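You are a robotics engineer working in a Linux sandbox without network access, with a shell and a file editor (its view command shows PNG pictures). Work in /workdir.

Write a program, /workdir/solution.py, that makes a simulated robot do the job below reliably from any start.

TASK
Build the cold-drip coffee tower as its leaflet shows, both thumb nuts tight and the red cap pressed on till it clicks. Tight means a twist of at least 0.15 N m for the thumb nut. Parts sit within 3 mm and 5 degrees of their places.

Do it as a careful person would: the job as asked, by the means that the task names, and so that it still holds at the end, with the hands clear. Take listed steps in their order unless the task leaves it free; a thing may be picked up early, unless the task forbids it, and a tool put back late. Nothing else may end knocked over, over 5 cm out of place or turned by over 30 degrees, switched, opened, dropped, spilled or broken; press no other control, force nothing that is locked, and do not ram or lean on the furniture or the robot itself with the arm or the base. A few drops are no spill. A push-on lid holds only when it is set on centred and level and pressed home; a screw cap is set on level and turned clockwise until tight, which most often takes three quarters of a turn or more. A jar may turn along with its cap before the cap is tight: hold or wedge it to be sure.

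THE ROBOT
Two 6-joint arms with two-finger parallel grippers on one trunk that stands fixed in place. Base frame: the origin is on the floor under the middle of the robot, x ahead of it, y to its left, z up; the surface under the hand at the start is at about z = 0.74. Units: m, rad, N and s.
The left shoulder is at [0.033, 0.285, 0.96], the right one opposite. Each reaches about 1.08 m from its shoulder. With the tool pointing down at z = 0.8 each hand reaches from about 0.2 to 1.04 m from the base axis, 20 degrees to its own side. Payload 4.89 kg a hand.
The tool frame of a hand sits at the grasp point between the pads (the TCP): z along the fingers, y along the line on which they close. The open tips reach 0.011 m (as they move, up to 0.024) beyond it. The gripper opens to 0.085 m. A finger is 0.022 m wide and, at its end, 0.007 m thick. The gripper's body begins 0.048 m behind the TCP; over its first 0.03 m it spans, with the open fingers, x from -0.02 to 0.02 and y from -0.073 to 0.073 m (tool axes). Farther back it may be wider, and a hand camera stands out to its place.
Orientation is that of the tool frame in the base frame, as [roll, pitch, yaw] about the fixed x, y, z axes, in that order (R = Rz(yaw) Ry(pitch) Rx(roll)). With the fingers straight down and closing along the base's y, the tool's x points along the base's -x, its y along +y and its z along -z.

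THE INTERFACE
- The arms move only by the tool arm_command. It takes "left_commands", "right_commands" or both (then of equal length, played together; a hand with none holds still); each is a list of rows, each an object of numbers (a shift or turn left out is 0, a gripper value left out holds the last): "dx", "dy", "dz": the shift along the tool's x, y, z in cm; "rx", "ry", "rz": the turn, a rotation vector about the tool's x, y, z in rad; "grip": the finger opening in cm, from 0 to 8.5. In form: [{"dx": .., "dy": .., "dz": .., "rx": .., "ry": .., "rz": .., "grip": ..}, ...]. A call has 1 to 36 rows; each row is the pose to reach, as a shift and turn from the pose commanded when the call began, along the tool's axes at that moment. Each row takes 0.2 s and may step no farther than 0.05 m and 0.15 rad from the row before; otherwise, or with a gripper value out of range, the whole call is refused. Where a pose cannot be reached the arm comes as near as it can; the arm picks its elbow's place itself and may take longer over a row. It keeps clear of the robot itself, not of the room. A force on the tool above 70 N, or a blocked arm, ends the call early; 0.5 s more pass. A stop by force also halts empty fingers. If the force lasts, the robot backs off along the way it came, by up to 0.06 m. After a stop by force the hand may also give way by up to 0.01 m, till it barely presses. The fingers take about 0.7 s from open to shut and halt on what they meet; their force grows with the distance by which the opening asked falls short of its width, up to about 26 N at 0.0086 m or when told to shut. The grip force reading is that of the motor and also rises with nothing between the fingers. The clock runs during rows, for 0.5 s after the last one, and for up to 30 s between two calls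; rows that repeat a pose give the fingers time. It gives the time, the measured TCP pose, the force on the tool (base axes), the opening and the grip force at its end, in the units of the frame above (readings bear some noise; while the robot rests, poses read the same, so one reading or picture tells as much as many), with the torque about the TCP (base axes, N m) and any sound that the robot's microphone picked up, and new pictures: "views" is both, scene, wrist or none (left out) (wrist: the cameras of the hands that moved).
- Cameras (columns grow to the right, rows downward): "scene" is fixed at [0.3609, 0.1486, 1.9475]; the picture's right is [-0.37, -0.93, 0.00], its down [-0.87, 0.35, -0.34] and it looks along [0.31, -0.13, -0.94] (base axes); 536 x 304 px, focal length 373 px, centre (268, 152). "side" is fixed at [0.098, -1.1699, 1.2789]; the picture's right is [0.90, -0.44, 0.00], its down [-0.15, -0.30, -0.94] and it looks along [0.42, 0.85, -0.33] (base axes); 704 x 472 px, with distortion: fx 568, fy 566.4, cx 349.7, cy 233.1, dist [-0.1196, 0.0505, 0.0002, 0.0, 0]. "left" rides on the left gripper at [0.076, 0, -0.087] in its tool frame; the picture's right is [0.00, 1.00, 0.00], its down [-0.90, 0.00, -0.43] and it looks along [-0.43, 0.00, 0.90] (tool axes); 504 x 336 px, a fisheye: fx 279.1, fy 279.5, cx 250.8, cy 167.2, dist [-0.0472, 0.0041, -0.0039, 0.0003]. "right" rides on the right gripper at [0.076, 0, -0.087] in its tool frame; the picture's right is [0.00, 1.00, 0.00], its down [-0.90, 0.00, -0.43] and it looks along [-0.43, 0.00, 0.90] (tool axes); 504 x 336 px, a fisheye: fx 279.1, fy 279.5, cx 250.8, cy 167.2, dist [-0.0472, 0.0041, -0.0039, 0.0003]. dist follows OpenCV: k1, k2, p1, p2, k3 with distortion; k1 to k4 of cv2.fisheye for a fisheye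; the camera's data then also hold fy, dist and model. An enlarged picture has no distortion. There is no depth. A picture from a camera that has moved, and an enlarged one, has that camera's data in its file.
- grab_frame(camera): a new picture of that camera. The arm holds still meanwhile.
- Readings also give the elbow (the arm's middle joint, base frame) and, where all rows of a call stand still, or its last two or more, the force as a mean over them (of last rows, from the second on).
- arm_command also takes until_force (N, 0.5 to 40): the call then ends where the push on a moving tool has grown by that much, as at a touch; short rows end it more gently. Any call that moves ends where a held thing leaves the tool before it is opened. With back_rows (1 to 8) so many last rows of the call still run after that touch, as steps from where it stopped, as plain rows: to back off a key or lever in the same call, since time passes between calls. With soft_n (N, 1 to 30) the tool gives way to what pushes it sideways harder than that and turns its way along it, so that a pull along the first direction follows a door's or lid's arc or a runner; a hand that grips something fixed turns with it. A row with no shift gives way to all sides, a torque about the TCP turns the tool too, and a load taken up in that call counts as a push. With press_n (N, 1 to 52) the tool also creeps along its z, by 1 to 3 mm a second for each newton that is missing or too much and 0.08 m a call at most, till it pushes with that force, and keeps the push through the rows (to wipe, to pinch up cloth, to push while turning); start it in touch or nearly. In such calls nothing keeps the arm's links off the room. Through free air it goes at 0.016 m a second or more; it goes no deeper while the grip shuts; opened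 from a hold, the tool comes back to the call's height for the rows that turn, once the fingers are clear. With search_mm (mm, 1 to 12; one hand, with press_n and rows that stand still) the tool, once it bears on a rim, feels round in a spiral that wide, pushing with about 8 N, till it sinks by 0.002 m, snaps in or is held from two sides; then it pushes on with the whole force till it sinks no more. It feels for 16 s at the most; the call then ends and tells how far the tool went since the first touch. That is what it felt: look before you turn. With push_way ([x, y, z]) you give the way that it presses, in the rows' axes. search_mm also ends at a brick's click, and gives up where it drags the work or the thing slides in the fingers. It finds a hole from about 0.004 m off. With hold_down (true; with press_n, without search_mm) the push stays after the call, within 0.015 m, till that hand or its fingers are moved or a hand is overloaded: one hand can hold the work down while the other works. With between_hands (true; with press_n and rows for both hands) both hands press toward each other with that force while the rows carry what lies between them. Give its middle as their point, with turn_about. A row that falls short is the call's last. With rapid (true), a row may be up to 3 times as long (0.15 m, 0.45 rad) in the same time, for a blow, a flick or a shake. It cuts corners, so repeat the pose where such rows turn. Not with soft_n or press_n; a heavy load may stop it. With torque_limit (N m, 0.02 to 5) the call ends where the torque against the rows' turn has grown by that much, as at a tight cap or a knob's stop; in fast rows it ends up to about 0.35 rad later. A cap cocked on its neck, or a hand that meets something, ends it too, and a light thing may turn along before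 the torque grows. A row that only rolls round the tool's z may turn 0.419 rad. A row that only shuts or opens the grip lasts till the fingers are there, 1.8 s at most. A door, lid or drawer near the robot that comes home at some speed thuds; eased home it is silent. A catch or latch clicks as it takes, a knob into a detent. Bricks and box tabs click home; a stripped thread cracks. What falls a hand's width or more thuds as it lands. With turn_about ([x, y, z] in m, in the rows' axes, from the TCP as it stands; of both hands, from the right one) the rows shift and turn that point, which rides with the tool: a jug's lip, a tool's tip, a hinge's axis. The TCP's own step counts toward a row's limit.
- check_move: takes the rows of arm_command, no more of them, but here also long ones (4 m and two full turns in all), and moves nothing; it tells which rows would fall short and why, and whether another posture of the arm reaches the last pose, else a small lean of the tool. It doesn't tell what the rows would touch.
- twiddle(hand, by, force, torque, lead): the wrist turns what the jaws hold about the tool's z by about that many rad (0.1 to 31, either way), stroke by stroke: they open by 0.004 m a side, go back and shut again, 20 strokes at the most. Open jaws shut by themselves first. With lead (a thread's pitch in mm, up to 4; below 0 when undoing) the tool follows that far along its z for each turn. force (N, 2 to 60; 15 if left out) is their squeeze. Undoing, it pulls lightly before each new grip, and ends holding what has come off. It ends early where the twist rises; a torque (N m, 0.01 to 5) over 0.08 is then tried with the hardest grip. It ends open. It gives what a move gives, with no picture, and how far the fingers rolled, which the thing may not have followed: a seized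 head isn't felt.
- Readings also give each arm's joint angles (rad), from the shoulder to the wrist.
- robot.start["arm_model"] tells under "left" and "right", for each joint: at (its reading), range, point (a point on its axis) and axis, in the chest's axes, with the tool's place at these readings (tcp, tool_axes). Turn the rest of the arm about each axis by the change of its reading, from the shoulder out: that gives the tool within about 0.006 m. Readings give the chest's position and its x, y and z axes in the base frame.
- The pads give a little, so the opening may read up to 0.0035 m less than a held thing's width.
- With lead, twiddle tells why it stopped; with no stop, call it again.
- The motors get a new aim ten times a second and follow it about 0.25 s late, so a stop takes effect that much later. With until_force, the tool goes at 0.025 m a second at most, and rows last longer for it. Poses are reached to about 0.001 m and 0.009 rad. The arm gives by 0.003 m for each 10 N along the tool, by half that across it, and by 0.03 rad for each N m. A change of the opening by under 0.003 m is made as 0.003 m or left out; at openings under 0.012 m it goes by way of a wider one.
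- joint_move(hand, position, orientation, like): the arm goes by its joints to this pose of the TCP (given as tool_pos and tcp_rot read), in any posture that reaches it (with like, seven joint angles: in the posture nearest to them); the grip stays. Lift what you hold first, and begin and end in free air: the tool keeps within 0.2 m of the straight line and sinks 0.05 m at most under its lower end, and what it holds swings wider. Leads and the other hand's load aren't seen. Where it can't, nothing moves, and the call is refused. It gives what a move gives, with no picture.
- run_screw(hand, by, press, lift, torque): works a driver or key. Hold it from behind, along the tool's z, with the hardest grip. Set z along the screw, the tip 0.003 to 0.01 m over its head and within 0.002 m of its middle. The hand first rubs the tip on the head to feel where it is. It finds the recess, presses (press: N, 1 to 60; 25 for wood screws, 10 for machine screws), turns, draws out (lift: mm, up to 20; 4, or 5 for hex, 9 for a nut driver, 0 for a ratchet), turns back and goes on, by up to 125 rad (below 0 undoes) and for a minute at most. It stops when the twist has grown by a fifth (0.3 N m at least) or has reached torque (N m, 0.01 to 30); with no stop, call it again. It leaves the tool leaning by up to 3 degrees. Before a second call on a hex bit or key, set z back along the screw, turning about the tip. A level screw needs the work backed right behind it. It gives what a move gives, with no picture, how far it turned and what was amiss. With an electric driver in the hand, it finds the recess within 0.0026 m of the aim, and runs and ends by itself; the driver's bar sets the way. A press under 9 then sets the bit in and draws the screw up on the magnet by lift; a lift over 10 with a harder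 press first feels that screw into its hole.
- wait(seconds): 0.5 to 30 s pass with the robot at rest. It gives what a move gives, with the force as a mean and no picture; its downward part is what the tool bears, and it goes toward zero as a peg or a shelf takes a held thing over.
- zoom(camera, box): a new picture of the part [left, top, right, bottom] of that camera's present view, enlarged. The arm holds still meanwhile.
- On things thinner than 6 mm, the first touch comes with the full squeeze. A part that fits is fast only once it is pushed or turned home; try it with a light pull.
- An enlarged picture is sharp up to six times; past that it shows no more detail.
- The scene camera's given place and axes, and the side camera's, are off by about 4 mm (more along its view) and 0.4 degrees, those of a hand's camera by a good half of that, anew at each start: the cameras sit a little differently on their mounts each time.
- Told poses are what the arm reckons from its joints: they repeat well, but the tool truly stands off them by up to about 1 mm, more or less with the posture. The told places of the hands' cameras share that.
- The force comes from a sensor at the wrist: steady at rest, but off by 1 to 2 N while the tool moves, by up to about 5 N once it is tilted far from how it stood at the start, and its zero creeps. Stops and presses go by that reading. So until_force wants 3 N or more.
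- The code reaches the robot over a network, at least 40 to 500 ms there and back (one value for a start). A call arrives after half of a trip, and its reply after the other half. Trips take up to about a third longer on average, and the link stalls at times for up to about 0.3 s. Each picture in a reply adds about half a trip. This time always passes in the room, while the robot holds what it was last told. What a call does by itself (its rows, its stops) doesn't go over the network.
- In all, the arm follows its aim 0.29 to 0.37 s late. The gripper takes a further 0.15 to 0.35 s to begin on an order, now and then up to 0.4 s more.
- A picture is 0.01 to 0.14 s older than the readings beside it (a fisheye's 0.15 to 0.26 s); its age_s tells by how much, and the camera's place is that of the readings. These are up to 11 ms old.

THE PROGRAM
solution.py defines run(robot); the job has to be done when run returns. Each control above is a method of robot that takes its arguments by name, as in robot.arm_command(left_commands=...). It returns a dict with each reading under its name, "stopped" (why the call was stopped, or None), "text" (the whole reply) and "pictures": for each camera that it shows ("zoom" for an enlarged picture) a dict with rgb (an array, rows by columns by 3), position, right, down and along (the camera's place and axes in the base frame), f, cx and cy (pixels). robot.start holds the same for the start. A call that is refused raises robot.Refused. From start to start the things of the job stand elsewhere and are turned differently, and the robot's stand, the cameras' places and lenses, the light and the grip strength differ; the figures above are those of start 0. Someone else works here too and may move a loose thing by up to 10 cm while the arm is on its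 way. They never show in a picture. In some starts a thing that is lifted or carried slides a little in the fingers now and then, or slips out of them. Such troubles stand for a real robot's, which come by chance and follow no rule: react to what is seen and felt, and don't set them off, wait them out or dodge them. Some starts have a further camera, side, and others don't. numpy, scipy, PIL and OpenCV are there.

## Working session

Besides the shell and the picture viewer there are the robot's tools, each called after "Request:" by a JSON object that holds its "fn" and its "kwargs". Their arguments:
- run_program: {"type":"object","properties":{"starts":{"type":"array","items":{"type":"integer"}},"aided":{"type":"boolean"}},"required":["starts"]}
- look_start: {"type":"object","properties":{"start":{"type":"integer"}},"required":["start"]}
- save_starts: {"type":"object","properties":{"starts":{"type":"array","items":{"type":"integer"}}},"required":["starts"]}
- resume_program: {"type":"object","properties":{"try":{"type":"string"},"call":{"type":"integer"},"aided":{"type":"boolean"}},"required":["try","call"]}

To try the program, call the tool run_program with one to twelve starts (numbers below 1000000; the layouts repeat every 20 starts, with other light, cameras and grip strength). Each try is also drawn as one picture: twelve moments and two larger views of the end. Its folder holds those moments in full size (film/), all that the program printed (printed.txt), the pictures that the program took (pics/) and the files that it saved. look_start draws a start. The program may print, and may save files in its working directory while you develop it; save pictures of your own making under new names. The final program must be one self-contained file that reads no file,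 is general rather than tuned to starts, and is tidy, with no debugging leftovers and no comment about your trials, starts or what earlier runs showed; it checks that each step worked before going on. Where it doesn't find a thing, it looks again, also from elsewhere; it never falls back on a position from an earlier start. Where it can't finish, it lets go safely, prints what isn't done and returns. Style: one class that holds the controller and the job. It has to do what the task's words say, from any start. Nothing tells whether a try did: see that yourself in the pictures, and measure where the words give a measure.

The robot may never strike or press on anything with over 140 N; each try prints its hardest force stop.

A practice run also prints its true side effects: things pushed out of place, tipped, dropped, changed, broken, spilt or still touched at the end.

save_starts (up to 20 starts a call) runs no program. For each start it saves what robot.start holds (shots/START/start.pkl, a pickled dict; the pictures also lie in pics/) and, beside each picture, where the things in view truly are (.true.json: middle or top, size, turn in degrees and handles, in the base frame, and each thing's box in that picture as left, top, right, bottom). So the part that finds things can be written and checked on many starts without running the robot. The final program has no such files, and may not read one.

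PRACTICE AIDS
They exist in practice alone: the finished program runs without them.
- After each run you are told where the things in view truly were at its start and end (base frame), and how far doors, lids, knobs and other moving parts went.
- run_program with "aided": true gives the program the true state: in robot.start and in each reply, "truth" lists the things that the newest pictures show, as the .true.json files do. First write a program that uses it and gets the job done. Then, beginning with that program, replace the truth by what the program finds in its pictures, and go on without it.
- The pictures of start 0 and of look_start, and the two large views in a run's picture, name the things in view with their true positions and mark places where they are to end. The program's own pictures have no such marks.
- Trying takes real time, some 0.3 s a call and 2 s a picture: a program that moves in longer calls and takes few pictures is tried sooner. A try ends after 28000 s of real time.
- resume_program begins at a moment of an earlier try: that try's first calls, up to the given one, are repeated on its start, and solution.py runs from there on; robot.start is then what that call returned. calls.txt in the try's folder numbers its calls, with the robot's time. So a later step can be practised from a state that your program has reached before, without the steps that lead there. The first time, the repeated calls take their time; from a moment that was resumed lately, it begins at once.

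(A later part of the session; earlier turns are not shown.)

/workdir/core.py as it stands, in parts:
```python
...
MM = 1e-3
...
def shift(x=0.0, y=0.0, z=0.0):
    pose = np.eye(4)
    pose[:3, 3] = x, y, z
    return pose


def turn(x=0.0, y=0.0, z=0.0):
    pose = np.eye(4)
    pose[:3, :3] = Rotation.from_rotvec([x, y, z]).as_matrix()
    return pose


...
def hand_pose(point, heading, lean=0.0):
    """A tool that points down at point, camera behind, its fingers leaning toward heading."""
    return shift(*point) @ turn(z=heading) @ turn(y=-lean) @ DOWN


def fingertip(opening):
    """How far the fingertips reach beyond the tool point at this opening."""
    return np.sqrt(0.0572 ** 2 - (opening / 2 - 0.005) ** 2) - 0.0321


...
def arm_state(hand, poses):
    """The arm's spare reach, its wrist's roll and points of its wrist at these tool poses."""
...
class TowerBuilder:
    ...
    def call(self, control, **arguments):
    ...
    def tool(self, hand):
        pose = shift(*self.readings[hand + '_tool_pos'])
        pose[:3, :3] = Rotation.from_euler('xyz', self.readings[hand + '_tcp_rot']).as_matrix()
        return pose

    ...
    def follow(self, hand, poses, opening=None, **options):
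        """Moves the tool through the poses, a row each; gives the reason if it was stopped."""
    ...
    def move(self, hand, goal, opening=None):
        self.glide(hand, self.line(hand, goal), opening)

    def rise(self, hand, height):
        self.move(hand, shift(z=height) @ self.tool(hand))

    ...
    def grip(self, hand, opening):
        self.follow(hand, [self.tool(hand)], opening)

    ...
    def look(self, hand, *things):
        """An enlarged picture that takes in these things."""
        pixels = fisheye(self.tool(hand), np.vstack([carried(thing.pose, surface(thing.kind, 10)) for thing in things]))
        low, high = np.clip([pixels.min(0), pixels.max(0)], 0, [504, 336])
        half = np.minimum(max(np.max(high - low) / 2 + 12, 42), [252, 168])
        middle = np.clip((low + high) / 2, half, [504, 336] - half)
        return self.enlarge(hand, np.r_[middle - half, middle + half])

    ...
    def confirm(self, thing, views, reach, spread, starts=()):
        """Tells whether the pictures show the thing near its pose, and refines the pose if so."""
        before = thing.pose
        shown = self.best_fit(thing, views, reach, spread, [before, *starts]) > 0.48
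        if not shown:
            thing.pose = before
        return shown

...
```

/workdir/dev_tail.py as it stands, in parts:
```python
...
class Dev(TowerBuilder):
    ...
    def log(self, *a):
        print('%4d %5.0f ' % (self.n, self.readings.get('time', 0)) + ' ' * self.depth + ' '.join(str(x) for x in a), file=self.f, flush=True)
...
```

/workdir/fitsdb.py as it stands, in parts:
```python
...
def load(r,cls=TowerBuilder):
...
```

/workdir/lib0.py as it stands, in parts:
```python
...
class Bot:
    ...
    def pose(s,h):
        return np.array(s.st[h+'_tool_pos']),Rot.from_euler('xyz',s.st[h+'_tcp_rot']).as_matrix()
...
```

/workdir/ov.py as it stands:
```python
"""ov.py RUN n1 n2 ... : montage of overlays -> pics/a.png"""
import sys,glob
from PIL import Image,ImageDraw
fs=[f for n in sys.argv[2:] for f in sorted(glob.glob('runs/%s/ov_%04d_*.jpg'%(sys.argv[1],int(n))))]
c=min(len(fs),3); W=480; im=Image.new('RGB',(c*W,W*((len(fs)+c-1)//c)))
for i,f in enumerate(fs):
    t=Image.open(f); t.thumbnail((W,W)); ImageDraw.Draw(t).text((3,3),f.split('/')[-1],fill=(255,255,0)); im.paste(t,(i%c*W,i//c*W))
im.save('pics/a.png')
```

```bash
cd /workdir && cat lg.sh; ./lg.sh 026_start64 436 532 230 | grep -v "TEXT"
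```

```text
#!/bin/bash
# lg.sh RUN from to : condensed log between call numbers
awk -v a=$2 -v b=$3 '$1>=a && $1<=b' runs/$1/log.txt | grep -v "until_force.*stopped= None\|fit .*\[[0-9]*, \|follow_tower -> True\|TEXT" | sed -e "s/CALL arm_command//; s/'until_force'/uf/; s/stopped= stopped in //; s/ T \[[^]]*\]//; s/np.True_/True/; s/np.False_/False/; s/array//; s/  */ /g" | cut -c1-${4:-170}
 437 809 fit nut [437] q0.72 [-0.3 -0.5 -0.4|-0.0 -0.0 0.0] (716.9 123.1 1025.4 t0.2) err [0.9 0.1 0.4]
 437 809 fit nut [437] q0.76 [0.4 -0.1 -0.3|-0.1 -0.5 -0.2] (717.3 122.9 1025.0 t0.3) err [ 1.2 -0. 0.1]
 437 809 inspect -> (True, '(-0.8 -0.4 30.7 t179.4)', ([ 0.6, -0.1])) 
 440 816 {uf: 4.5} row 6 (left hand): TOUCH (717.3 123.5 1032.3 t179.3) F [0. 0.9 0.3] w 23.9 
 440 816 place -> [0.3 -0.1 7.6|0.1 0.1 -90.0] cpu 3
 441 869 CALL twiddle {'hand': 'left', 'by': 14.0, 'lead': 1.25, 'torque': 0.25} stopped= None (717.8 122.3 1029.9 t179.2) F [ 0.8 1. -1. ] w 37.6 
 443 926 CALL twiddle {'hand': 'left', 'by': 14.0, 'lead': 1.25, 'torque': 0.25} stopped= None (717.6 123.7 1023.6 t179.3) F [ 0.8 1.7 -1.6] w 37.6 
 447 938 grip -> 23.9 asked 0.0 force 21.5 
 449 944 {'torque_limit': 0.2} stopped= None (722.1 121.1 1025.2 t179.8) F [ 0.2 1.3 -1.3] w 23.9 
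 450 949 {'torque_limit': 0.2} stopped= None (722.2 121.5 1025.0 t179.9) F [-0.9 1.8 -0.8] w 23.9 
 451 952 {'torque_limit': 0.2} stopped= None (721.9 121.2 1025.2 t179.8) F [ 0. 1.4 -1.2] w 23.9 
 453 956 grip -> 38.4 asked 38.0 force 0.1 
 456 968 grip -> 25.8 asked 0.0 force 22.0 
 458 974 {'torque_limit': 0.2} stopped= None (722.1 121.7 1025.2 t179.5) F [ 0.4 1.6 -0.4] w 25.8 
 459 979 {'torque_limit': 0.2} stopped= None (722.4 121.7 1024.8 t179.7) F [-0.3 1.9 -0.8] w 25.8 
 460 982 {'torque_limit': 0.2} stopped= None (722.0 122.1 1024.8 t179.6) F [ 0.2 2.5 -0.7] w 24.3 
 462 985 grip -> 38.4 asked 38.0 force 0.0 
 465 996 grip -> 25.8 asked 0.0 force 21.8 
 467 1000 {'torque_limit': 0.2} row 9 (left hand): the torque grew by the amount asked (722.0 121.9 1025.7 t179.9) F [-0.3 0.3 -1. ] w 24.3 
 469 1003 grip -> 38.4 asked 38.0 force 0.1 
 471 1021 CALL twiddle {'hand': 'left', 'by': 6.0, 'lead': 1.25, 'torque': 0.25} stopped= the twist at the wrist rose to the torque asked for (717.4 124.3 1025.8 t179.7) F [ 0.6 0.4 -0.5] w 39.1 
 474 1024 fit nut [474] q0.79 [-0.2 -0.1 -7.1|-0.4 0.1 0.0] (717.4 122.9 994.5 t0.3) err [ 0.4 -0.1 0.6]
 474 1024 verify -> [0.1 -0.2 0.5|-0.3 -0.1 -90.0] 
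 474 1024 === STEP 13 nut 0
 474 1024 plan -> total 1.0 right direct True cost 1.0 grip (0.0 0.0 34.1 t180.0) open 39 heading 0 
 478 1033 fit nut [478] q0.77 [0.3 -0.7 1.3|-0.0 -0.0 0.0] (645.6 -319.7 744.2 t0.0) err [ -71.4 -442.7 -249.7]
 478 1033 fit nut [478] q0.78 [-0.1 -0.0 0.2|-0.0 -0.0 0.0] (645.6 -319.7 744.4 t0.0) err [ -71.4 -442.7 -249.5]
 481 1040 fit nut [481] q0.80 [-0.3 -0.0 -0.6|-0.3 0.1 0.0] (645.3 -319.8 743.8 t0.4) err [ -71.7 -442.7 -250.1]
 484 1043 fit nut [484] q0.77 [-0.7 0.0 1.4|0.0 0.0 -0.1] (645.3 -319.7 744.3 t0.3) err [ -71.8 -442.7 -249.6]
 485 1045 grip -> 23.9 asked 0.0 force 22.0 
 486 1045 fit nut [486] q0.78 [-0.2 -0.3 0.3|0.0 0.0 -0.0] (645.3 -320.1 744.2 t0.3) err [ -71.7 -443. -249.8]
 486 1045 inspect -> (True, '(0.9 0.0 33.1 t179.6)', ([-0.4, -0. ])) 
 486 1045 outlook -> [63.6 29.2 19.6|0.0 0.0 0.0] 
 489 1052 fit upper post [489] q0.96 [1.3 0.0 0.4|-0.0 -0.0 0.1] (666.7 -14.5 881.4 t0.3) err [ 0.9 0.4 -0.1]
 492 1055 fit nut [492] q0.76 [0.2 -0.2 -0.1|0.0 -0.0 0.0] (667.3 -14.8 1024.3 t0.2) err [ -49.6 -137.8 30.4]
 492 1055 inspect -> (True, '(0.8 -0.2 33.3 t179.6)', ([-0.4, -0.1])) 
 495 1060 {uf: 4.5} row 6 (right hand): TOUCH (667.9 -14.1 1034.7 t179.5) F [-0.8 -0.3 0.9] w 23.9 
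 495 1060 place -> [0.4 -0.0 7.4|-0.1 -0.1 -45.0] 
 496 1114 CALL twiddle {'hand': 'right', 'by': 14.0, 'lead': 1.25, 'torque': 0.25} stopped= None (665.4 -14.1 1034.4 t178.9) F [-0.8 -0.5 -0.1] w 37.6 
 498 1174 CALL twiddle {'hand': 'right', 'by': 14.0, 'lead': 1.25, 'torque': 0.25} stopped= None (664.8 -14.2 1024.2 t180.0) F [-0.7 -0.3 -0.3] w 38.4 
 502 1185 grip -> 23.9 asked 0.0 force 21.8 
 504 1191 {'torque_limit': 0.2} stopped= None (662.7 -12.0 1025.8 t179.9) F [-0.4 -1.9 -0.7] w 23.9 
 505 1196 {'torque_limit': 0.2} stopped= None (662.8 -11.2 1025.3 t179.7) F [-0.1 0.5 -0.2] w 23.9 
 506 1200 {'torque_limit': 0.2} stopped= None (663.2 -11.3 1025.4 t179.7) F [ 0.1 -0.5 -0.1] w 23.9 
 508 1203 grip -> 38.4 asked 38.0 force 0.1 
 511 1215 grip -> 25.8 asked 0.0 force 21.8 
 513 1222 {'torque_limit': 0.2} stopped= None (662.9 -12.5 1025.5 t179.9) F [-0.6 -1.9 -0.5] w 25.8 
 514 1227 {'torque_limit': 0.2} stopped= None (662.7 -11.5 1025.9 t179.9) F [ 0.8 -0.1 -2.9] w 25.8 
 515 1229 {'torque_limit': 0.2} stopped= None (662.9 -11.9 1026.0 t179.7) F [ 0. -0.5 -0.3] w 23.9 
 517 1232 grip -> 38.4 asked 38.0 force 0.1 
 520 1243 grip -> 25.8 asked 0.0 force 21.6 
 522 1247 {'torque_limit': 0.2} row 7 (right hand): the torque grew by the amount asked (663.0 -12.6 1026.0 t179.7) F [-0.3 -2.6 0.1] w 23.9 
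 524 1250 grip -> 38.4 asked 38.0 force 0.2 
 526 1268 CALL twiddle {'hand': 'right', 'by': 6.0, 'lead': 1.25, 'torque': 0.25} stopped= the twist at the wrist rose to the torque asked for (668.0 -14.4 1025.7 t180.0) F [-0.6 0. -0.4] w 38.4 
 529 1271 fit nut [529] q0.79 [-1.5 -0.4 -7.2|-0.0 0.3 -0.0] (666.0 -15.1 994.2 t0.3) err [ -51. -138.1 0.3]
 529 1271 verify -> [-1.2 -0.5 0.2|-0.2 0.1 -45.0] 
 529 1271 === STEP 14 blue glass 0
 529 1271 plan -> total 0.0 left direct True cost 0.0 grip (0.0 0.0 97.3 t180.0) open 70 heading 30 
 532 1279 fit blue glass [532] q0.99 [-0.1 -0.1 1.3|-0.0 -0.0 -0.0] (706.1 568.1 740.8 t0.1) err [1. 0.2 0.8]
 532 1279 fit blue glass [532] q0.99 [0.0 -0.0 0.0|-0.0 -0.0 -0.0] (706.1 568.1 740.8 t0.1) err [1. 0.1 0.8]
```

```bash
cd /workdir && python - <<'E'
import pickle
F=pickle.load(open('runs/026_start64/fits.pkl','rb'))
for f in F:
    if f['kind']=='upper post' and f['n']>380: print(f['n'],f['truth'])
E
cat mk.py; cat drop.py | head -40
```

```text
434 [{'name': 'upper post', 'centre': [0.665, -0.016, 0.943], 'size': [0.024, 0.024, 0.123], 'yaw': -111.0, 'tilt': 0, 'foot_top_z': [0.882, 1.005]}, {'name': 'upper post', 'centre': [0.716, 0.123, 0.943], 'size': [0.024, 0.024, 0.123], 'yaw': 160.0, 'tilt': 0, 'foot_top_z': [0.882, 1.005]}]
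489 [{'name': 'upper post', 'centre': [0.666, -0.015, 0.943], 'size': [0.024, 0.024, 0.123], 'yaw': -110.0, 'tilt': 0, 'foot_top_z': [0.882, 1.005]}, {'name': 'upper post', 'centre': [0.717, 0.123, 0.943], 'size': [0.024, 0.024, 0.123], 'yaw': 156.0, 'tilt': 0, 'foot_top_z': [0.882, 1.005]}]
"""mk.py [stop=N] [resume=runs/X/state_NN.pkl] [tail=file]"""
import sys,pickle,base64,zlib
a=dict(x.split('=') for x in sys.argv[1:])
t=open('dev_tail.py').read()
if 'stop' in a: t=t.replace('_STOP = 99','_STOP = '+a['stop'])
if 'resume' in a:
    raw=open(a['resume'],'rb').read(); print('resume at call',pickle.loads(raw)[0])
    t=t.replace('_RESUME = None','_RESUME = '+repr(base64.b64encode(zlib.compress(raw))))
if 'tail' in a: t+=open(a['tail']).read()
src=open('core.py').read()+t; compile(src,'solution.py','exec'); open('solution.py','w').write(src)


import random as _random
_rng = _random.Random()
_P = 0.35; _LIMIT = 5000
_follow, _pick = Dev.follow, Dev.pick
def _pick2(self, plan):
    _pick(self, plan)
    n = self.pending()[0].number; self.dropped = getattr(self, 'dropped', set())
    if n not in self.dropped and _rng.random() < _P: self.fuse = _rng.randint(3, 16)
    self.dropped.add(n)
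def _follow2(self, hand, poses, opening=None, **o):
    fuse = getattr(self, 'fuse', None)
    if fuse is None or not self.load or o: self.fuse = None; return _follow(self, hand, poses, opening, **o)
    if fuse >= len(poses): self.fuse -= len(poses); return _follow(self, hand, poses, opening)
    self.fuse = None; load, self.load = self.load, None
    back, rows = np.linalg.inv(self.tool(hand)), []
    for i, pose in enumerate(poses[:fuse + 4]):
        rows.append(dict(zip(('dx', 'dy', 'dz', 'rx', 'ry', 'rz'), map(float, difference(back @ pose, np.eye(4)) * [100, 100, 100, 1, 1, 1]))))
        if i >= fuse: rows[-1]['grip'] = min(8.5, load.width * 100 + 1.5)
    self.call('arm_command', **{hand + '_commands': rows})
    load.part.pose = self.tool(hand) @ load.offset; self.forget(load.part); self.log('TESTDROP', load.part.kind, _p(load.part.pose))
    raise RuntimeError('test drop')
Dev.pick, Dev.follow = _pick2, _follow2
```

```bash
cd /workdir && cat > exp_twist.py <<'E'


_LIMIT = 9000
_VARIANTS = [(0.1, 15, 0), (0.1, 15, 5.5), (0.1, 0, 8), (0.1, 25, 0), (0.2, 15, 0), (0.0, 15, 0)]
def _yaws(self, step, tag):
    self.call('grab_frame', camera='scene')
    base = next(t for t in self.truth if 'base' in t['name']); seat = self.seat(step)[:2, 3]; out = []
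    for t in sorted((t for t in self.truth if 'post' in t['name']), key=lambda t: (np.linalg.norm(t['centre'][:2] - seat) > .05, t['name'])):
        out.append('%d' % ((t['yaw'] - base['yaw'] + 45) % 90 - 45))
    self.log('YAW', tag, out, base['centre'], base['yaw']); self.events.append('%s:%s' % (tag, ','.join(out)))
def _tighten(self, hand, step):
    seat = self.seat(step)
    centred = hand_pose(seat[:3, 3] + [0, 0, 0.007 + fingertip(0.025)], 0)
    if self.load:
        centred[:2, 3], self.load = (self.tool(hand) @ shift(z=fingertip(0.025)))[:2, 3], None
    centred = centred @ turn(z=-arm_state(hand, centred).roll)
    def twiddle(by):
        stopped = self.call('twiddle', hand=hand, by=by, lead=1.25, torque=0.25)['stopped']
        self.move(hand, centred, 0.038)
        return 'torque' in str(stopped) or 'too hard' in str(stopped)
    any(twiddle(16.0) for _ in range(4)); _yaws(self, step, 'plain')
    for forward, force, lateral in _VARIANTS:
        self.grip(hand, 0)
        self.move(hand, centred @ turn(z=-1.2))
        self.follow(hand, [centred @ turn(z=-1.2 + forward)])
        aside = shift(*seat[:3, 1] * -np.sign(step.x) * lateral * MM) @ centred
        if lateral: self.move(hand, aside @ turn(z=-1.2 + forward))
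        rolls = [-1.2 + forward] * 5 + list(np.arange(-1.1 + forward, 0.55 + forward, 0.1))
        self.follow(hand, [aside @ turn(z=roll) for roll in rolls], torque_limit=0.2, **(dict(press_n=force) if force else {}))
        if lateral: self.move(hand, shift(*centred[:3, 3] - aside[:3, 3]) @ self.tool(hand))
        self.grip(hand, 0.038)
        self.move(hand, centred)
        _yaws(self, step, 'v%g/%g/%g' % (forward, force, lateral))
        any(twiddle(6.0) for _ in range(2)); _yaws(self, step, 'then')
Dev.tighten = _tighten
E
python mk.py stop=14 resume=runs/026_start64/state_12_1.pkl tail=exp_twist.py; ls runs/026_start64/state_1[23]*
```

```text
resume at call 398
runs/026_start64/state_12.pkl
runs/026_start64/state_12_1.pkl
runs/026_start64/state_13.pkl
```

```bash
cd /workdir && python mk.py stop=14 resume=runs/026_start62/state_12.pkl tail=exp_twist.py
```

```text
resume at call 327
```

Request:
{"fn": "resume_program", "kwargs": {"try": "runs/026_start62", "call": 327, "aided": true}}

```text
start 62: the program ran to its end; ended at 1269 s after 187 calls; force stops 0; side effects: none; picture: runs/027_start62/film.png
truly, at the start (base frame, m): drip tower base middle [0.63, 0.096, 0.763], turned -90.0 degrees; small carafe middle [0.762, 0.511, 0.784], turned -57.0 degrees; drip collar middle [0.56, 0.345, 0.753], turned -90.0 degrees; lower post middle [0.79, -0.13, 0.815], turned -90.0 degrees; upper post middle [0.79, -0.25, 0.805], turned -90.0 degrees; lower post middle [0.79, -0.19, 0.815], turned -90.0 degrees; upper post middle [0.79, -0.31, 0.805], turned -90.0 degrees; dark shelf middle [0.71, -0.215, 0.758], turned -90.0 degrees; pale shelf middle [0.618, -0.215, 0.758], turned -90.0 degrees; amber grounds glass middle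 [0.778, 0.385, 0.788], turned -90.0 degrees; stone filter middle [0.675, 0.487, 0.773], turned -90.0 degrees; drip spreader middle [0.569, 0.507, 0.754], turned 128.0 degrees; blue water glass middle [0.68, 0.397, 0.795], turned -90.0 degrees; drip valve middle [0.725, 0.32, 0.809], turned -90.0 degrees; tank lid middle [0.585, 0.415, 0.753], turned -90.0 degrees; thumb nut middle [0.536, -0.124, 0.752], turned -44.0 degrees
truly, at the end (base frame, m): drip tower base middle [0.63, 0.096, 0.763], turned -90.0 degrees; small carafe middle [0.629, 0.095, 0.802], turned -87.0 degrees; drip collar middle [0.629, 0.095, 0.843], turned -136.0 degrees; lower post middle [0.631, 0.17, 0.833], turned -178.0 degrees; upper post middle [0.63, 0.169, 0.943], turned 94.0 degrees; lower post middle [0.63, 0.022, 0.833], turned -89.0 degrees; upper post middle [0.63, 0.022, 0.943], turned -88.0 degrees; dark shelf middle [0.63, 0.095, 0.876], turned -91.0 degrees; pale shelf middle [0.63, 0.096, 0.988], turned -91.0 degrees; amber grounds glass middle [0.63, 0.095, 0.904], turned -121.0 degrees; stone filter middle [0.63, 0.096, 0.915], turned -136.0 degrees; drip spreader middle [0.63, 0.095, 0.951], turned 84.0 degrees; blue water glass middle [0.68, 0.397, 0.795], turned -90.0 degrees; drip valve middle [0.725, 0.32, 0.809], turned -90.0 degrees; tank lid middle [0.585, 0.415, 0.753], turned -90.0 degrees; thumb nut middle [0.63, 0.022, 1.002], turned -50.0 degrees
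steps 14 real 1881 MB 143 plain:-3,-6,-1,-1 v0.1/15/0:-2,-1,0,0 then:-2,0,0,1 v0.1/15/5.5:-1,2,0,2 then:-1,2,0,1 v0.1/0/8:2,4,0,1 then:2,4,0,0 v0.1/25/0:2,5,0,0 then:2,5,0,1 v0.2/15/0:2,5,0,2 then:2,5,0,1 v0/15/0:2,5,0,1 then:2,5,0,1 plain:-3,-6,2,5 v0.1/15/0:-3,-6,2,5 then:-3,-6,2,5 v0.1/15/5.5:-3,-5,2,5 then:-3,-5,2,5 v0.1/0/8:-2,-3,2,4 then:-2,-3,2,4 v0.1/25/0:-2,-2,2,4 then:-2,-2,2,4 v0.2/15/0:-1,-1,2,4 then:-1,-1,2,4 v0/15/0:0,2,2,4 then:1,2,2,4
```

```bash
cd /workdir && ./lg.sh 027_start62 327 600 200 | grep -v "fit \|grip ->" | cut -c1-200
```

```text
 327 508 === STEP 12 nut 0
 327 508 plan -> total 1.3 right direct True cost 0.0 grip (0.0 0.0 29.6 t180.0) open 39 heading 15 
 327 508 plan -> total 1.1 right direct True cost 0.0 grip (0.0 0.0 29.6 t180.0) open 39 heading -60 
 339 527 inspect -> (True, '(-0.0 0.9 29.5 t179.7)', ([0.2, 0.2])) 
 339 527 outlook -> [49.6 -49.4 20.4|0.0 0.0 0.0] 
 345 537 inspect -> (True, '(-0.3 0.9 29.4 t179.3)', ([0.3, 0.6])) 
 348 543 {uf: 4.5} row 6 (right hand): TOUCH (629.8 168.8 1031.5 t179.4) F [ 0.4 -0.5 0.5] w 25.5 
 348 543 place -> [-0.4 -0.2 8.1|0.1 -0.2 -135.0] 
 349 605 CALL twiddle {'hand': 'right', 'by': 16.0, 'lead': 1.25, 'torque': 0.25} stopped= None (629.8 168.8 1029.4 t179.8) F [ 0.1 -0.7 0.4] w 38.0 
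 351 674 CALL twiddle {'hand': 'right', 'by': 16.0, 'lead': 1.25, 'torque': 0.25} stopped= None (630.3 169.5 1023.1 t179.9) F [ 0.1 -0.6 0.3] w 38.8 
 353 713 CALL twiddle {'hand': 'right', 'by': 16.0, 'lead': 1.25, 'torque': 0.25} stopped= the twist at the wrist rose to the torque asked for (629.6 168.9 1024.7 t179.7) F [ 0.4 -0.7 0. ] w 38.8 
 355 714 YAW plain ['-3', '-6', '-1', '-1'] [0.63, 0.096, 0.763] -90.0
 359 723 {'torque_limit': 0.2, 'press_n': 15} row 13 (right hand): the torque grew by the amount asked (630.1 169.9 1025.2 t179.5) F [ 0.7 -1.8 0.8] w 23.9 
 362 726 YAW v0.1/15/0 ['-2', '-1', '0', '0'] [0.63, 0.096, 0.763] -90.0
 363 739 CALL twiddle {'hand': 'right', 'by': 6.0, 'lead': 1.25, 'torque': 0.25} stopped= the twist at the wrist rose to the torque asked for (630.1 169.3 1026.6 t179.6) F [ 0.4 -1. -0.2] w 39.1 
 365 741 YAW then ['-2', '0', '0', '1'] [0.63, 0.096, 0.763] -90.0
 370 753 {'torque_limit': 0.2, 'press_n': 15} stopped= None (636.3 170.5 1019.4 t179.0) F [ 1.3 2. 12.4] w 24.3 
 374 758 YAW v0.1/15/5.5 ['-1', '2', '0', '2'] [0.63, 0.096, 0.763] -90.0
 375 772 CALL twiddle {'hand': 'right', 'by': 6.0, 'lead': 1.25, 'torque': 0.25} stopped= the twist at the wrist rose to the torque asked for (628.0 168.4 1019.0 t178.9) F [ 0.4 -0.9 -0.3] w 38.8 
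 377 774 YAW then ['-1', '2', '0', '1'] [0.63, 0.096, 0.763] -90.0
 382 786 {'torque_limit': 0.2} stopped= None (638.9 169.5 1025.4 t179.4) F [0.6 2.1 2.9] w 24.3 
 386 790 YAW v0.1/0/8 ['2', '4', '0', '1'] [0.63, 0.096, 0.763] -90.0
 387 804 CALL twiddle {'hand': 'right', 'by': 6.0, 'lead': 1.25, 'torque': 0.25} stopped= the twist at the wrist rose to the torque asked for (628.4 169.1 1024.9 t179.8) F [ 0.1 -0.8 -0.1] w 39.1 
 389 806 YAW then ['2', '4', '0', '0'] [0.63, 0.096, 0.763] -90.0
 393 815 {'torque_limit': 0.2, 'press_n': 25} row 13 (right hand): the torque grew by the amount asked (630.0 169.4 1023.0 t179.4) F [ 0.1 -1.1 1.3] w 24.3 
 396 818 YAW v0.1/25/0 ['2', '5', '0', '0'] [0.63, 0.096, 0.763] -90.0
 397 831 CALL twiddle {'hand': 'right', 'by': 6.0, 'lead': 1.25, 'torque': 0.25} stopped= the twist at the wrist rose to the torque asked for (630.9 169.8 1026.0 t179.5) F [ 0.2 -0.7 -0.2] w 38.4 
 399 833 YAW then ['2', '5', '0', '1'] [0.63, 0.096, 0.763] -90.0
 403 843 {'torque_limit': 0.2, 'press_n': 15} stopped= None (629.6 170.6 1018.7 t179.9) F [ 1.6 2.7 12.2] w 25.5 
 406 847 YAW v0.2/15/0 ['2', '5', '0', '2'] [0.63, 0.096, 0.763] -90.0
 407 861 CALL twiddle {'hand': 'right', 'by': 6.0, 'lead': 1.25, 'torque': 0.25} stopped= the twist at the wrist rose to the torque asked for (631.1 168.5 1020.2 t179.6) F [-0.2 -0.8 0.2] w 38.0 
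 409 863 YAW then ['2', '5', '0', '1'] [0.63, 0.096, 0.763] -90.0
 413 873 {'torque_limit': 0.2, 'press_n': 15} stopped= None (630.1 170.2 1020.1 t179.3) F [ 1.7 2.6 12.4] w 24.3 
 416 877 YAW v0/15/0 ['2', '5', '0', '1'] [0.63, 0.096, 0.763] -90.0
 417 891 CALL twiddle {'hand': 'right', 'by': 6.0, 'lead': 1.25, 'torque': 0.25} stopped= the twist at the wrist rose to the torque asked for (629.7 168.9 1020.3 t179.5) F [ 0. -0.6 -0.1] w 38.4 
 419 892 YAW then ['2', '5', '0', '1'] [0.63, 0.096, 0.763] -90.0
 421 894 verify -> [-0.2 -0.3 1.4|-0.0 -0.2 -135.1] 
 421 894 === STEP 13 nut 0
 421 894 plan -> total 0.8 right direct True cost 0.0 grip (0.0 0.0 29.6 t180.0) open 39 heading 15 
 432 911 inspect -> (True, '(-0.3 0.1 29.6 t179.8)', ([ 0.1, -0.2])) cpu 3
 432 911 outlook -> [60.4 35.3 15.3|0.0 0.0 0.0] 
 438 923 inspect -> (True, '(-0.2 -0.2 29.4 t179.7)', ([ 0.2, -0.2])) 
 441 928 {uf: 4.5} row 6 (right hand): TOUCH (631.1 22.9 1031.4 t179.8) F [ 0.2 -1.1 1.4] w 24.7 
 441 928 place -> [-0.3 -0.5 8.0|0.1 -0.1 -60.3] 
 442 992 CALL twiddle {'hand': 'right', 'by': 16.0, 'lead': 1.25, 'torque': 0.25} stopped= None (630.8 22.0 1029.1 t179.3) F [ 0.2 -0.8 0.4] w 38.0 
 444 1056 CALL twiddle {'hand': 'right', 'by': 16.0, 'lead': 1.25, 'torque': 0.25} stopped= None (630.7 21.7 1023.5 t179.4) F [ 0.2 -0.7 0.4] w 37.2 
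 446 1094 CALL twiddle {'hand': 'right', 'by': 16.0, 'lead': 1.25, 'torque': 0.25} stopped= the twist at the wrist rose to the torque asked for (629.7 22.0 1024.6 t179.6) F [ 0.4 -0.7 0.8] w 39.1 
 448 1095 YAW plain ['-3', '-6', '2', '5'] [0.63, 0.096, 0.763] -90.0
 452 1106 {'torque_limit': 0.2, 'press_n': 15} stopped= None (631.4 21.7 1018.3 t179.6) F [-0.2 -4.2 12.1] w 25.5 
 455 1110 YAW v0.1/15/0 ['-3', '-6', '2', '5'] [0.63, 0.096, 0.763] -90.0
 456 1123 CALL twiddle {'hand': 'right', 'by': 6.0, 'lead': 1.25, 'torque': 0.25} stopped= the twist at the wrist rose to the torque asked for (631.5 22.2 1019.3 t179.8) F [ 0.4 -0.7 0.7] w 38.8 
 458 1124 YAW then ['-3', '-6', '2', '5'] [0.63, 0.096, 0.763] -90.0
 463 1136 {'torque_limit': 0.2, 'press_n': 15} stopped= None (625.3 22.3 1018.5 t179.8) F [ 1.7 -4.3 11.1] w 25.5 
 467 1141 YAW v0.1/15/5.5 ['-3', '-5', '2', '5'] [0.63, 0.096, 0.763] -90.0
 468 1154 CALL twiddle {'hand': 'right', 'by': 6.0, 'lead': 1.25, 'torque': 0.25} stopped= the twist at the wrist rose to the torque asked for (630.6 22.7 1020.7 t179.2) F [ 0.7 -1.1 0.2] w 39.1 
 470 1156 YAW then ['-3', '-5', '2', '5'] [0.63, 0.096, 0.763] -90.0
 475 1168 {'torque_limit': 0.2} stopped= None (621.5 22.4 1024.5 t179.6) F [ 0.9 -3. 1.7] w 25.5 
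 479 1173 YAW v0.1/0/8 ['-2', '-3', '2', '4'] [0.63, 0.096, 0.763] -90.0
 480 1186 CALL twiddle {'hand': 'right', 'by': 6.0, 'lead': 1.25, 'torque': 0.25} stopped= the twist at the wrist rose to the torque asked for (631.2 22.6 1025.3 t179.6) F [ 0.3 -0.8 0.7] w 39.1 
 482 1187 YAW then ['-2', '-3', '2', '4'] [0.63, 0.096, 0.763] -90.0
 486 1196 {'torque_limit': 0.2, 'press_n': 25} row 11 (right hand): the torque grew by the amount asked (631.9 22.7 1022.8 t179.4) F [-0.5 -0.1 0.8] w 24.3 
 489 1199 YAW v0.1/25/0 ['-2', '-2', '2', '4'] [0.63, 0.096, 0.763] -90.0
 490 1212 CALL twiddle {'hand': 'right', 'by': 6.0, 'lead': 1.25, 'torque': 0.25} stopped= the twist at the wrist rose to the torque asked for (631.0 22.5 1026.2 t179.7) F [-0.3 -0.5 0.5] w 38.4 
 492 1214 YAW then ['-2', '-2', '2', '4'] [0.63, 0.096, 0.763] -90.0
 496 1221 {'torque_limit': 0.2, 'press_n': 15} row 9 (right hand): the torque grew by the amount asked (632.0 22.7 1025.9 t179.5) F [ 0.2 -0.3 1.7] w 23.9 
 499 1225 YAW v0.2/15/0 ['-1', '-1', '2', '4'] [0.63, 0.096, 0.763] -90.0
 500 1238 CALL twiddle {'hand': 'right', 'by': 6.0, 'lead': 1.25, 'torque': 0.25} stopped= the twist at the wrist rose to the torque asked for (631.6 22.7 1025.4 t179.8) F [ 0.2 -0.7 0.7] w 36.5 
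 502 1240 YAW then ['-1', '-1', '2', '4'] [0.63, 0.096, 0.763] -90.0
 506 1250 {'torque_limit': 0.2, 'press_n': 15} stopped= None (631.8 22.5 1022.5 t179.4) F [-0.6 -3.7 11.7] w 25.8 
 509 1254 YAW v0/15/0 ['0', '2', '2', '4'] [0.63, 0.096, 0.763] -90.0
 510 1266 CALL twiddle {'hand': 'right', 'by': 6.0, 'lead': 1.25, 'torque': 0.25} stopped= the twist at the wrist rose to the torque asked for (630.8 23.4 1020.1 t179.5) F [-0.3 -0.5 0.5] w 37.2 
 512 1268 YAW then ['1', '2', '2', '4'] [0.63, 0.096, 0.763] -90.0
 514 1269 verify -> [-1.0 -1.2 0.5|-0.4 -0.2 -60.3] 
```

```bash
cd /workdir && cat > exp_twist.py <<'E'


_LIMIT = 9000
_VARIANTS = [(2.6, 5.5), (2.6, 8), (2.6, 10), (2.6, 0), (2.6, 8), (2.6, 7)]
def _yaws(self, hand, step, tag, centred):
    seat, post = self.seat(step), self.tower[step.on[0]]
    self.rise(hand, 0.03)
    self.move(hand, seat @ hand_pose([0, 0, 0.06], np.pi * (step.x > 0)))
    ok = self.confirm(post, [self.look(hand, post)], 0.004, (0.001, 0.005))
    x, y = post.pose[:2, 0] @ seat[:2, :2]
    seen = (np.degrees(np.arctan2(y, x)) + 45) % 90 - 45
    self.move(hand, shift(z=0.03) @ centred); self.move(hand, centred)
    self.call('grab_frame', camera='scene')
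    base = next(t for t in self.truth if 'base' in t['name']); out = []
    for t in sorted((t for t in self.truth if 'post' in t['name']), key=lambda t: (np.linalg.norm(t['centre'][:2] - seat[:2, 3]) > .05, t['name'])):
        out.append('%d' % ((t['yaw'] - base['yaw'] + 45) % 90 - 45))
    self.log('YAW', tag, out, 'seen %.1f' % seen, ok, base['centre'], base['yaw']); self.events.append('%s:%s(%.1f)' % (tag, out[1], seen))
def _tighten(self, hand, step):
    seat = self.seat(step)
    centred = hand_pose(seat[:3, 3] + [0, 0, 0.007 + fingertip(0.025)], 0)
    if self.load:
        centred[:2, 3], self.load = (self.tool(hand) @ shift(z=fingertip(0.025)))[:2, 3], None
    centred = centred @ turn(z=-arm_state(hand, centred).roll)
    def twiddle(by):
        stopped = self.call('twiddle', hand=hand, by=by, lead=1.25, torque=0.25)['stopped']
        self.move(hand, centred, 0.038)
        return 'torque' in str(stopped) or 'too hard' in str(stopped)
    any(twiddle(16.0) for _ in range(4)); _yaws(self, hand, step, 'plain', centred)
    for back, lateral in _VARIANTS:
        self.grip(hand, 0)
        self.move(hand, centred @ turn(z=-back))
        aside = shift(*seat[:3, 1] * -np.sign(step.x) * lateral * MM) @ centred
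        if lateral: self.move(hand, aside @ turn(z=-back))
        self.follow(hand, [aside @ turn(z=roll) for roll in np.arange(0.1 - back, 2.6, 0.1)], torque_limit=0.2)
        if lateral: self.move(hand, shift(*centred[:3, 3] - aside[:3, 3]) @ self.tool(hand))
        self.grip(hand, 0.038)
        self.move(hand, centred)
        any(twiddle(6.0) for _ in range(2)); _yaws(self, hand, step, 'v%g/%g' % (back, lateral), centred)
Dev.tighten = _tighten
E
python mk.py stop=14 resume=runs/026_start64/state_13.pkl tail=exp_twist.py
```

```text
resume at call 474
```

Request:
{"fn": "resume_program", "kwargs": {"try": "runs/026_start64", "call": 474, "aided": true}}

```text
start 64: the program ran to its end; ended at 1495 s after 129 calls; force stops 0; side effects: none; picture: runs/028_start64/film.png
truly, at the start (base frame, m): drip tower base middle [0.803, 0.131, 0.763], turned -111.0 degrees; small carafe middle [0.875, 0.487, 0.784], turned -90.0 degrees; drip collar middle [0.66, 0.345, 0.753], turned -90.0 degrees; lower post middle [0.89, -0.13, 0.815], turned -90.0 degrees; upper post middle [0.89, -0.25, 0.805], turned -90.0 degrees; lower post middle [0.89, -0.19, 0.815], turned -90.0 degrees; upper post middle [0.89, -0.31, 0.805], turned -90.0 degrees; dark shelf middle [0.81, -0.356, 0.758], turned -103.0 degrees; pale shelf middle [0.718, -0.215, 0.758], turned -90.0 degrees; amber grounds glass middle [0.878, 0.385, 0.788], turned -90.0 degrees; stone filter middle [0.775, 0.487, 0.773], turned -90.0 degrees; drip spreader middle [0.675, 0.487, 0.754], turned -90.0 degrees; blue water glass middle [0.705, 0.568, 0.791], turned -159.0 degrees; drip valve middle [0.825, 0.32, 0.809], turned -90.0 degrees; tank lid middle [0.734, 0.362, 0.753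], turned -101.0 degrees; thumb nut middle [0.835, -0.14, 0.752], turned -162.0 degrees
truly, at the end (base frame, m): drip tower base middle [0.691, 0.054, 0.763], turned -110.0 degrees; small carafe middle [0.691, 0.054, 0.802], turned -121.0 degrees; drip collar middle [0.69, 0.053, 0.843], turned -110.0 degrees; lower post middle [0.665, -0.015, 0.833], turned -21.0 degrees; upper post middle [0.665, -0.015, 0.944], turned -111.0 degrees; lower post middle [0.716, 0.123, 0.833], turned -22.0 degrees; upper post middle [0.716, 0.122, 0.944], turned 156.0 degrees; dark shelf middle [0.691, 0.054, 0.876], turned -110.0 degrees; pale shelf middle [0.691, 0.054, 0.988], turned -110.0 degrees; amber grounds glass middle [0.69, 0.054, 0.904], turned -110.0 degrees; stone filter middle [0.691, 0.053, 0.915], turned -126.0 degrees; drip spreader middle [0.691, 0.055, 0.951], turned -140.0 degrees; blue water glass middle [0.705, 0.568, 0.791], turned -159.0 degrees; drip valve middle [0.825, 0.32, 0.809], turned -90.0 degrees; tank lid middle [0.734, 0.362, 0.753], turned -101.0 degrees; thumb nut middle [0.716, 0.122, 1.002], turned -148.0 degrees
steps 14 real 1122 MB 141 plain:-6(-3.8) v2.6/5.5:-4(-6.1) v2.6/8:0(-0.0) v2.6/10:1(1.8) v2.6/0:-1(-0.1) v2.6/8:-1(-0.5) v2.6/7:-1(-0.9)
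```

```bash
cd /workdir && ./lg.sh 028_start64 490 700 200 | grep -v "grip ->\|twiddle" | cut -c1-170; ls runs/028_start64/ov_*upperpost*
```

```text
 492 1055 fit nut [492] q0.75 [-0.1 -0.3 0.4|0.0 -0.0 -0.0] (666.2 -15.6 1023.7 t0.1) err [ -50.8 -138.6 29.8]
 492 1055 inspect -> (True, '(1.0 -0.3 32.6 t179.1)', ([-0.8, -0.4])) 
 495 1060 {uf: 4.5} row 4 (right hand): TOUCH (666.9 -14.0 1034.4 t179.1) F [-0.6 0. 0.6] w 23.9 
 495 1060 place -> [-0.1 0.1 7.7|-0.0 -0.0 -45.3] 
 504 1239 fit upper post [504] q0.98 [-0.2 0.8 0.3|-0.1 -0.3 -3.4] (666.0 -13.9 881.2 t0.0) err [ 1. 1.2 -1.3]
 507 1243 YAW plain ['-3', '-6', '-3', '-4'] seen -3.8 True [0.691, 0.054, 0.763] -110.0
 512 1257 {'torque_limit': 0.2} row 22 (right hand): the torque grew by the amount asked (662.1 -11.6 1025.7 t179.6) F [-0.2 -1.8 1. ] w 23.9 
 520 1281 fit upper post [520] q0.83 [1.1 -0.4 1.6|-0.0 -0.0 -2.3] (667.1 -14.2 882.8 t0.0) err [2.1 0.8 0.3]
 523 1285 YAW v2.6/5.5 ['-2', '-4', '-2', '-4'] seen -6.1 True [0.691, 0.054, 0.763] -110.0
 528 1299 {'torque_limit': 0.2} row 21 (right hand): the torque grew by the amount asked (660.0 -10.9 1025.3 t179.8) F [ 0.6 -1.6 1.3] w 23.9 
 536 1323 fit upper post [536] q1.00 [-0.9 0.2 -0.7|0.0 -0.0 6.1] (666.3 -14.1 882.1 t0.0) err [ 1.3 1. -0.4]
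 539 1327 YAW v2.6/8 ['0', '0', '-2', '-4'] seen -0.0 True [0.691, 0.054, 0.763] -110.0
 544 1342 {'torque_limit': 0.2} row 20 (right hand): the torque grew by the amount asked (657.8 -10.0 1025.1 t179.8) F [ 0.4 -0.4 1.1] w 23.9 
 552 1366 fit upper post [552] q0.97 [-0.2 -0.0 0.3|-0.0 0.0 1.8] (666.1 -14.1 882.4 t0.1) err [ 1.1 1. -0.1]
 555 1370 YAW v2.6/10 ['0', '1', '-2', '-4'] seen 1.8 True [0.691, 0.054, 0.763] -110.0
 559 1383 {'torque_limit': 0.2} row 21 (right hand): the torque grew by the amount asked (667.0 -13.6 1025.5 t179.9) F [-0.2 -0.1 0.7] w 23.9 
 566 1405 fit upper post [566] q0.97 [-0.1 0.0 -0.6|0.0 -0.0 -1.9] (666.0 -14.1 881.8 t0.1) err [ 1. 1. -0.7]
 569 1409 YAW v2.6/0 ['-1', '-1', '-2', '-4'] seen -0.1 True [0.691, 0.054, 0.763] -110.0
 574 1424 {'torque_limit': 0.2} row 20 (right hand): the torque grew by the amount asked (659.8 -10.7 1025.7 t179.3) F [ 0. -0.7 0.5] w 23.9 
 582 1448 fit upper post [582] q0.99 [0.3 0.4 0.5|-0.0 -0.0 -0.4] (666.3 -13.7 882.3 t0.1) err [ 1.3 0.4 -0.2]
 585 1452 YAW v2.6/8 ['-1', '-1', '-2', '-4'] seen -0.5 True [0.691, 0.054, 0.763] -110.0
 590 1466 {'torque_limit': 0.2} row 21 (right hand): the torque grew by the amount asked (660.5 -11.1 1025.5 t179.6) F [-0.3 -0.1 -0.2] w 23.9 
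 598 1489 fit upper post [598] q0.96 [-0.3 -0.4 -0.3|0.0 -0.0 -0.4] (666.1 -14.1 882.0 t0.1) err [ 1.1 1. -0.5]
 601 1494 YAW v2.6/7 ['-1', '-1', '-2', '-4'] seen -0.9 True [0.691, 0.054, 0.763] -110.0
 603 1495 fit nut [603] q0.77 [-0.6 0.5 -6.8|-0.0 0.1 -0.0] (666.0 -14.3 994.9 t0.1) err [ -50. -136.3 1. ]
 603 1495 verify -> [0.0 -0.3 0.9|-0.1 0.1 -45.4] 
runs/028_start64/ov_0489_upperpost.jpg
runs/028_start64/ov_0504_upperpost.jpg
runs/028_start64/ov_0520_upperpost.jpg
runs/028_start64/ov_0536_upperpost.jpg
runs/028_start64/ov_0552_upperpost.jpg
runs/028_start64/ov_0566_upperpost.jpg
runs/028_start64/ov_0582_upperpost.jpg
runs/028_start64/ov_0598_upperpost.jpg
```

```bash
cd /workdir && python ov.py 028_start64 504 520 536 552
```

```text
(no output)
```

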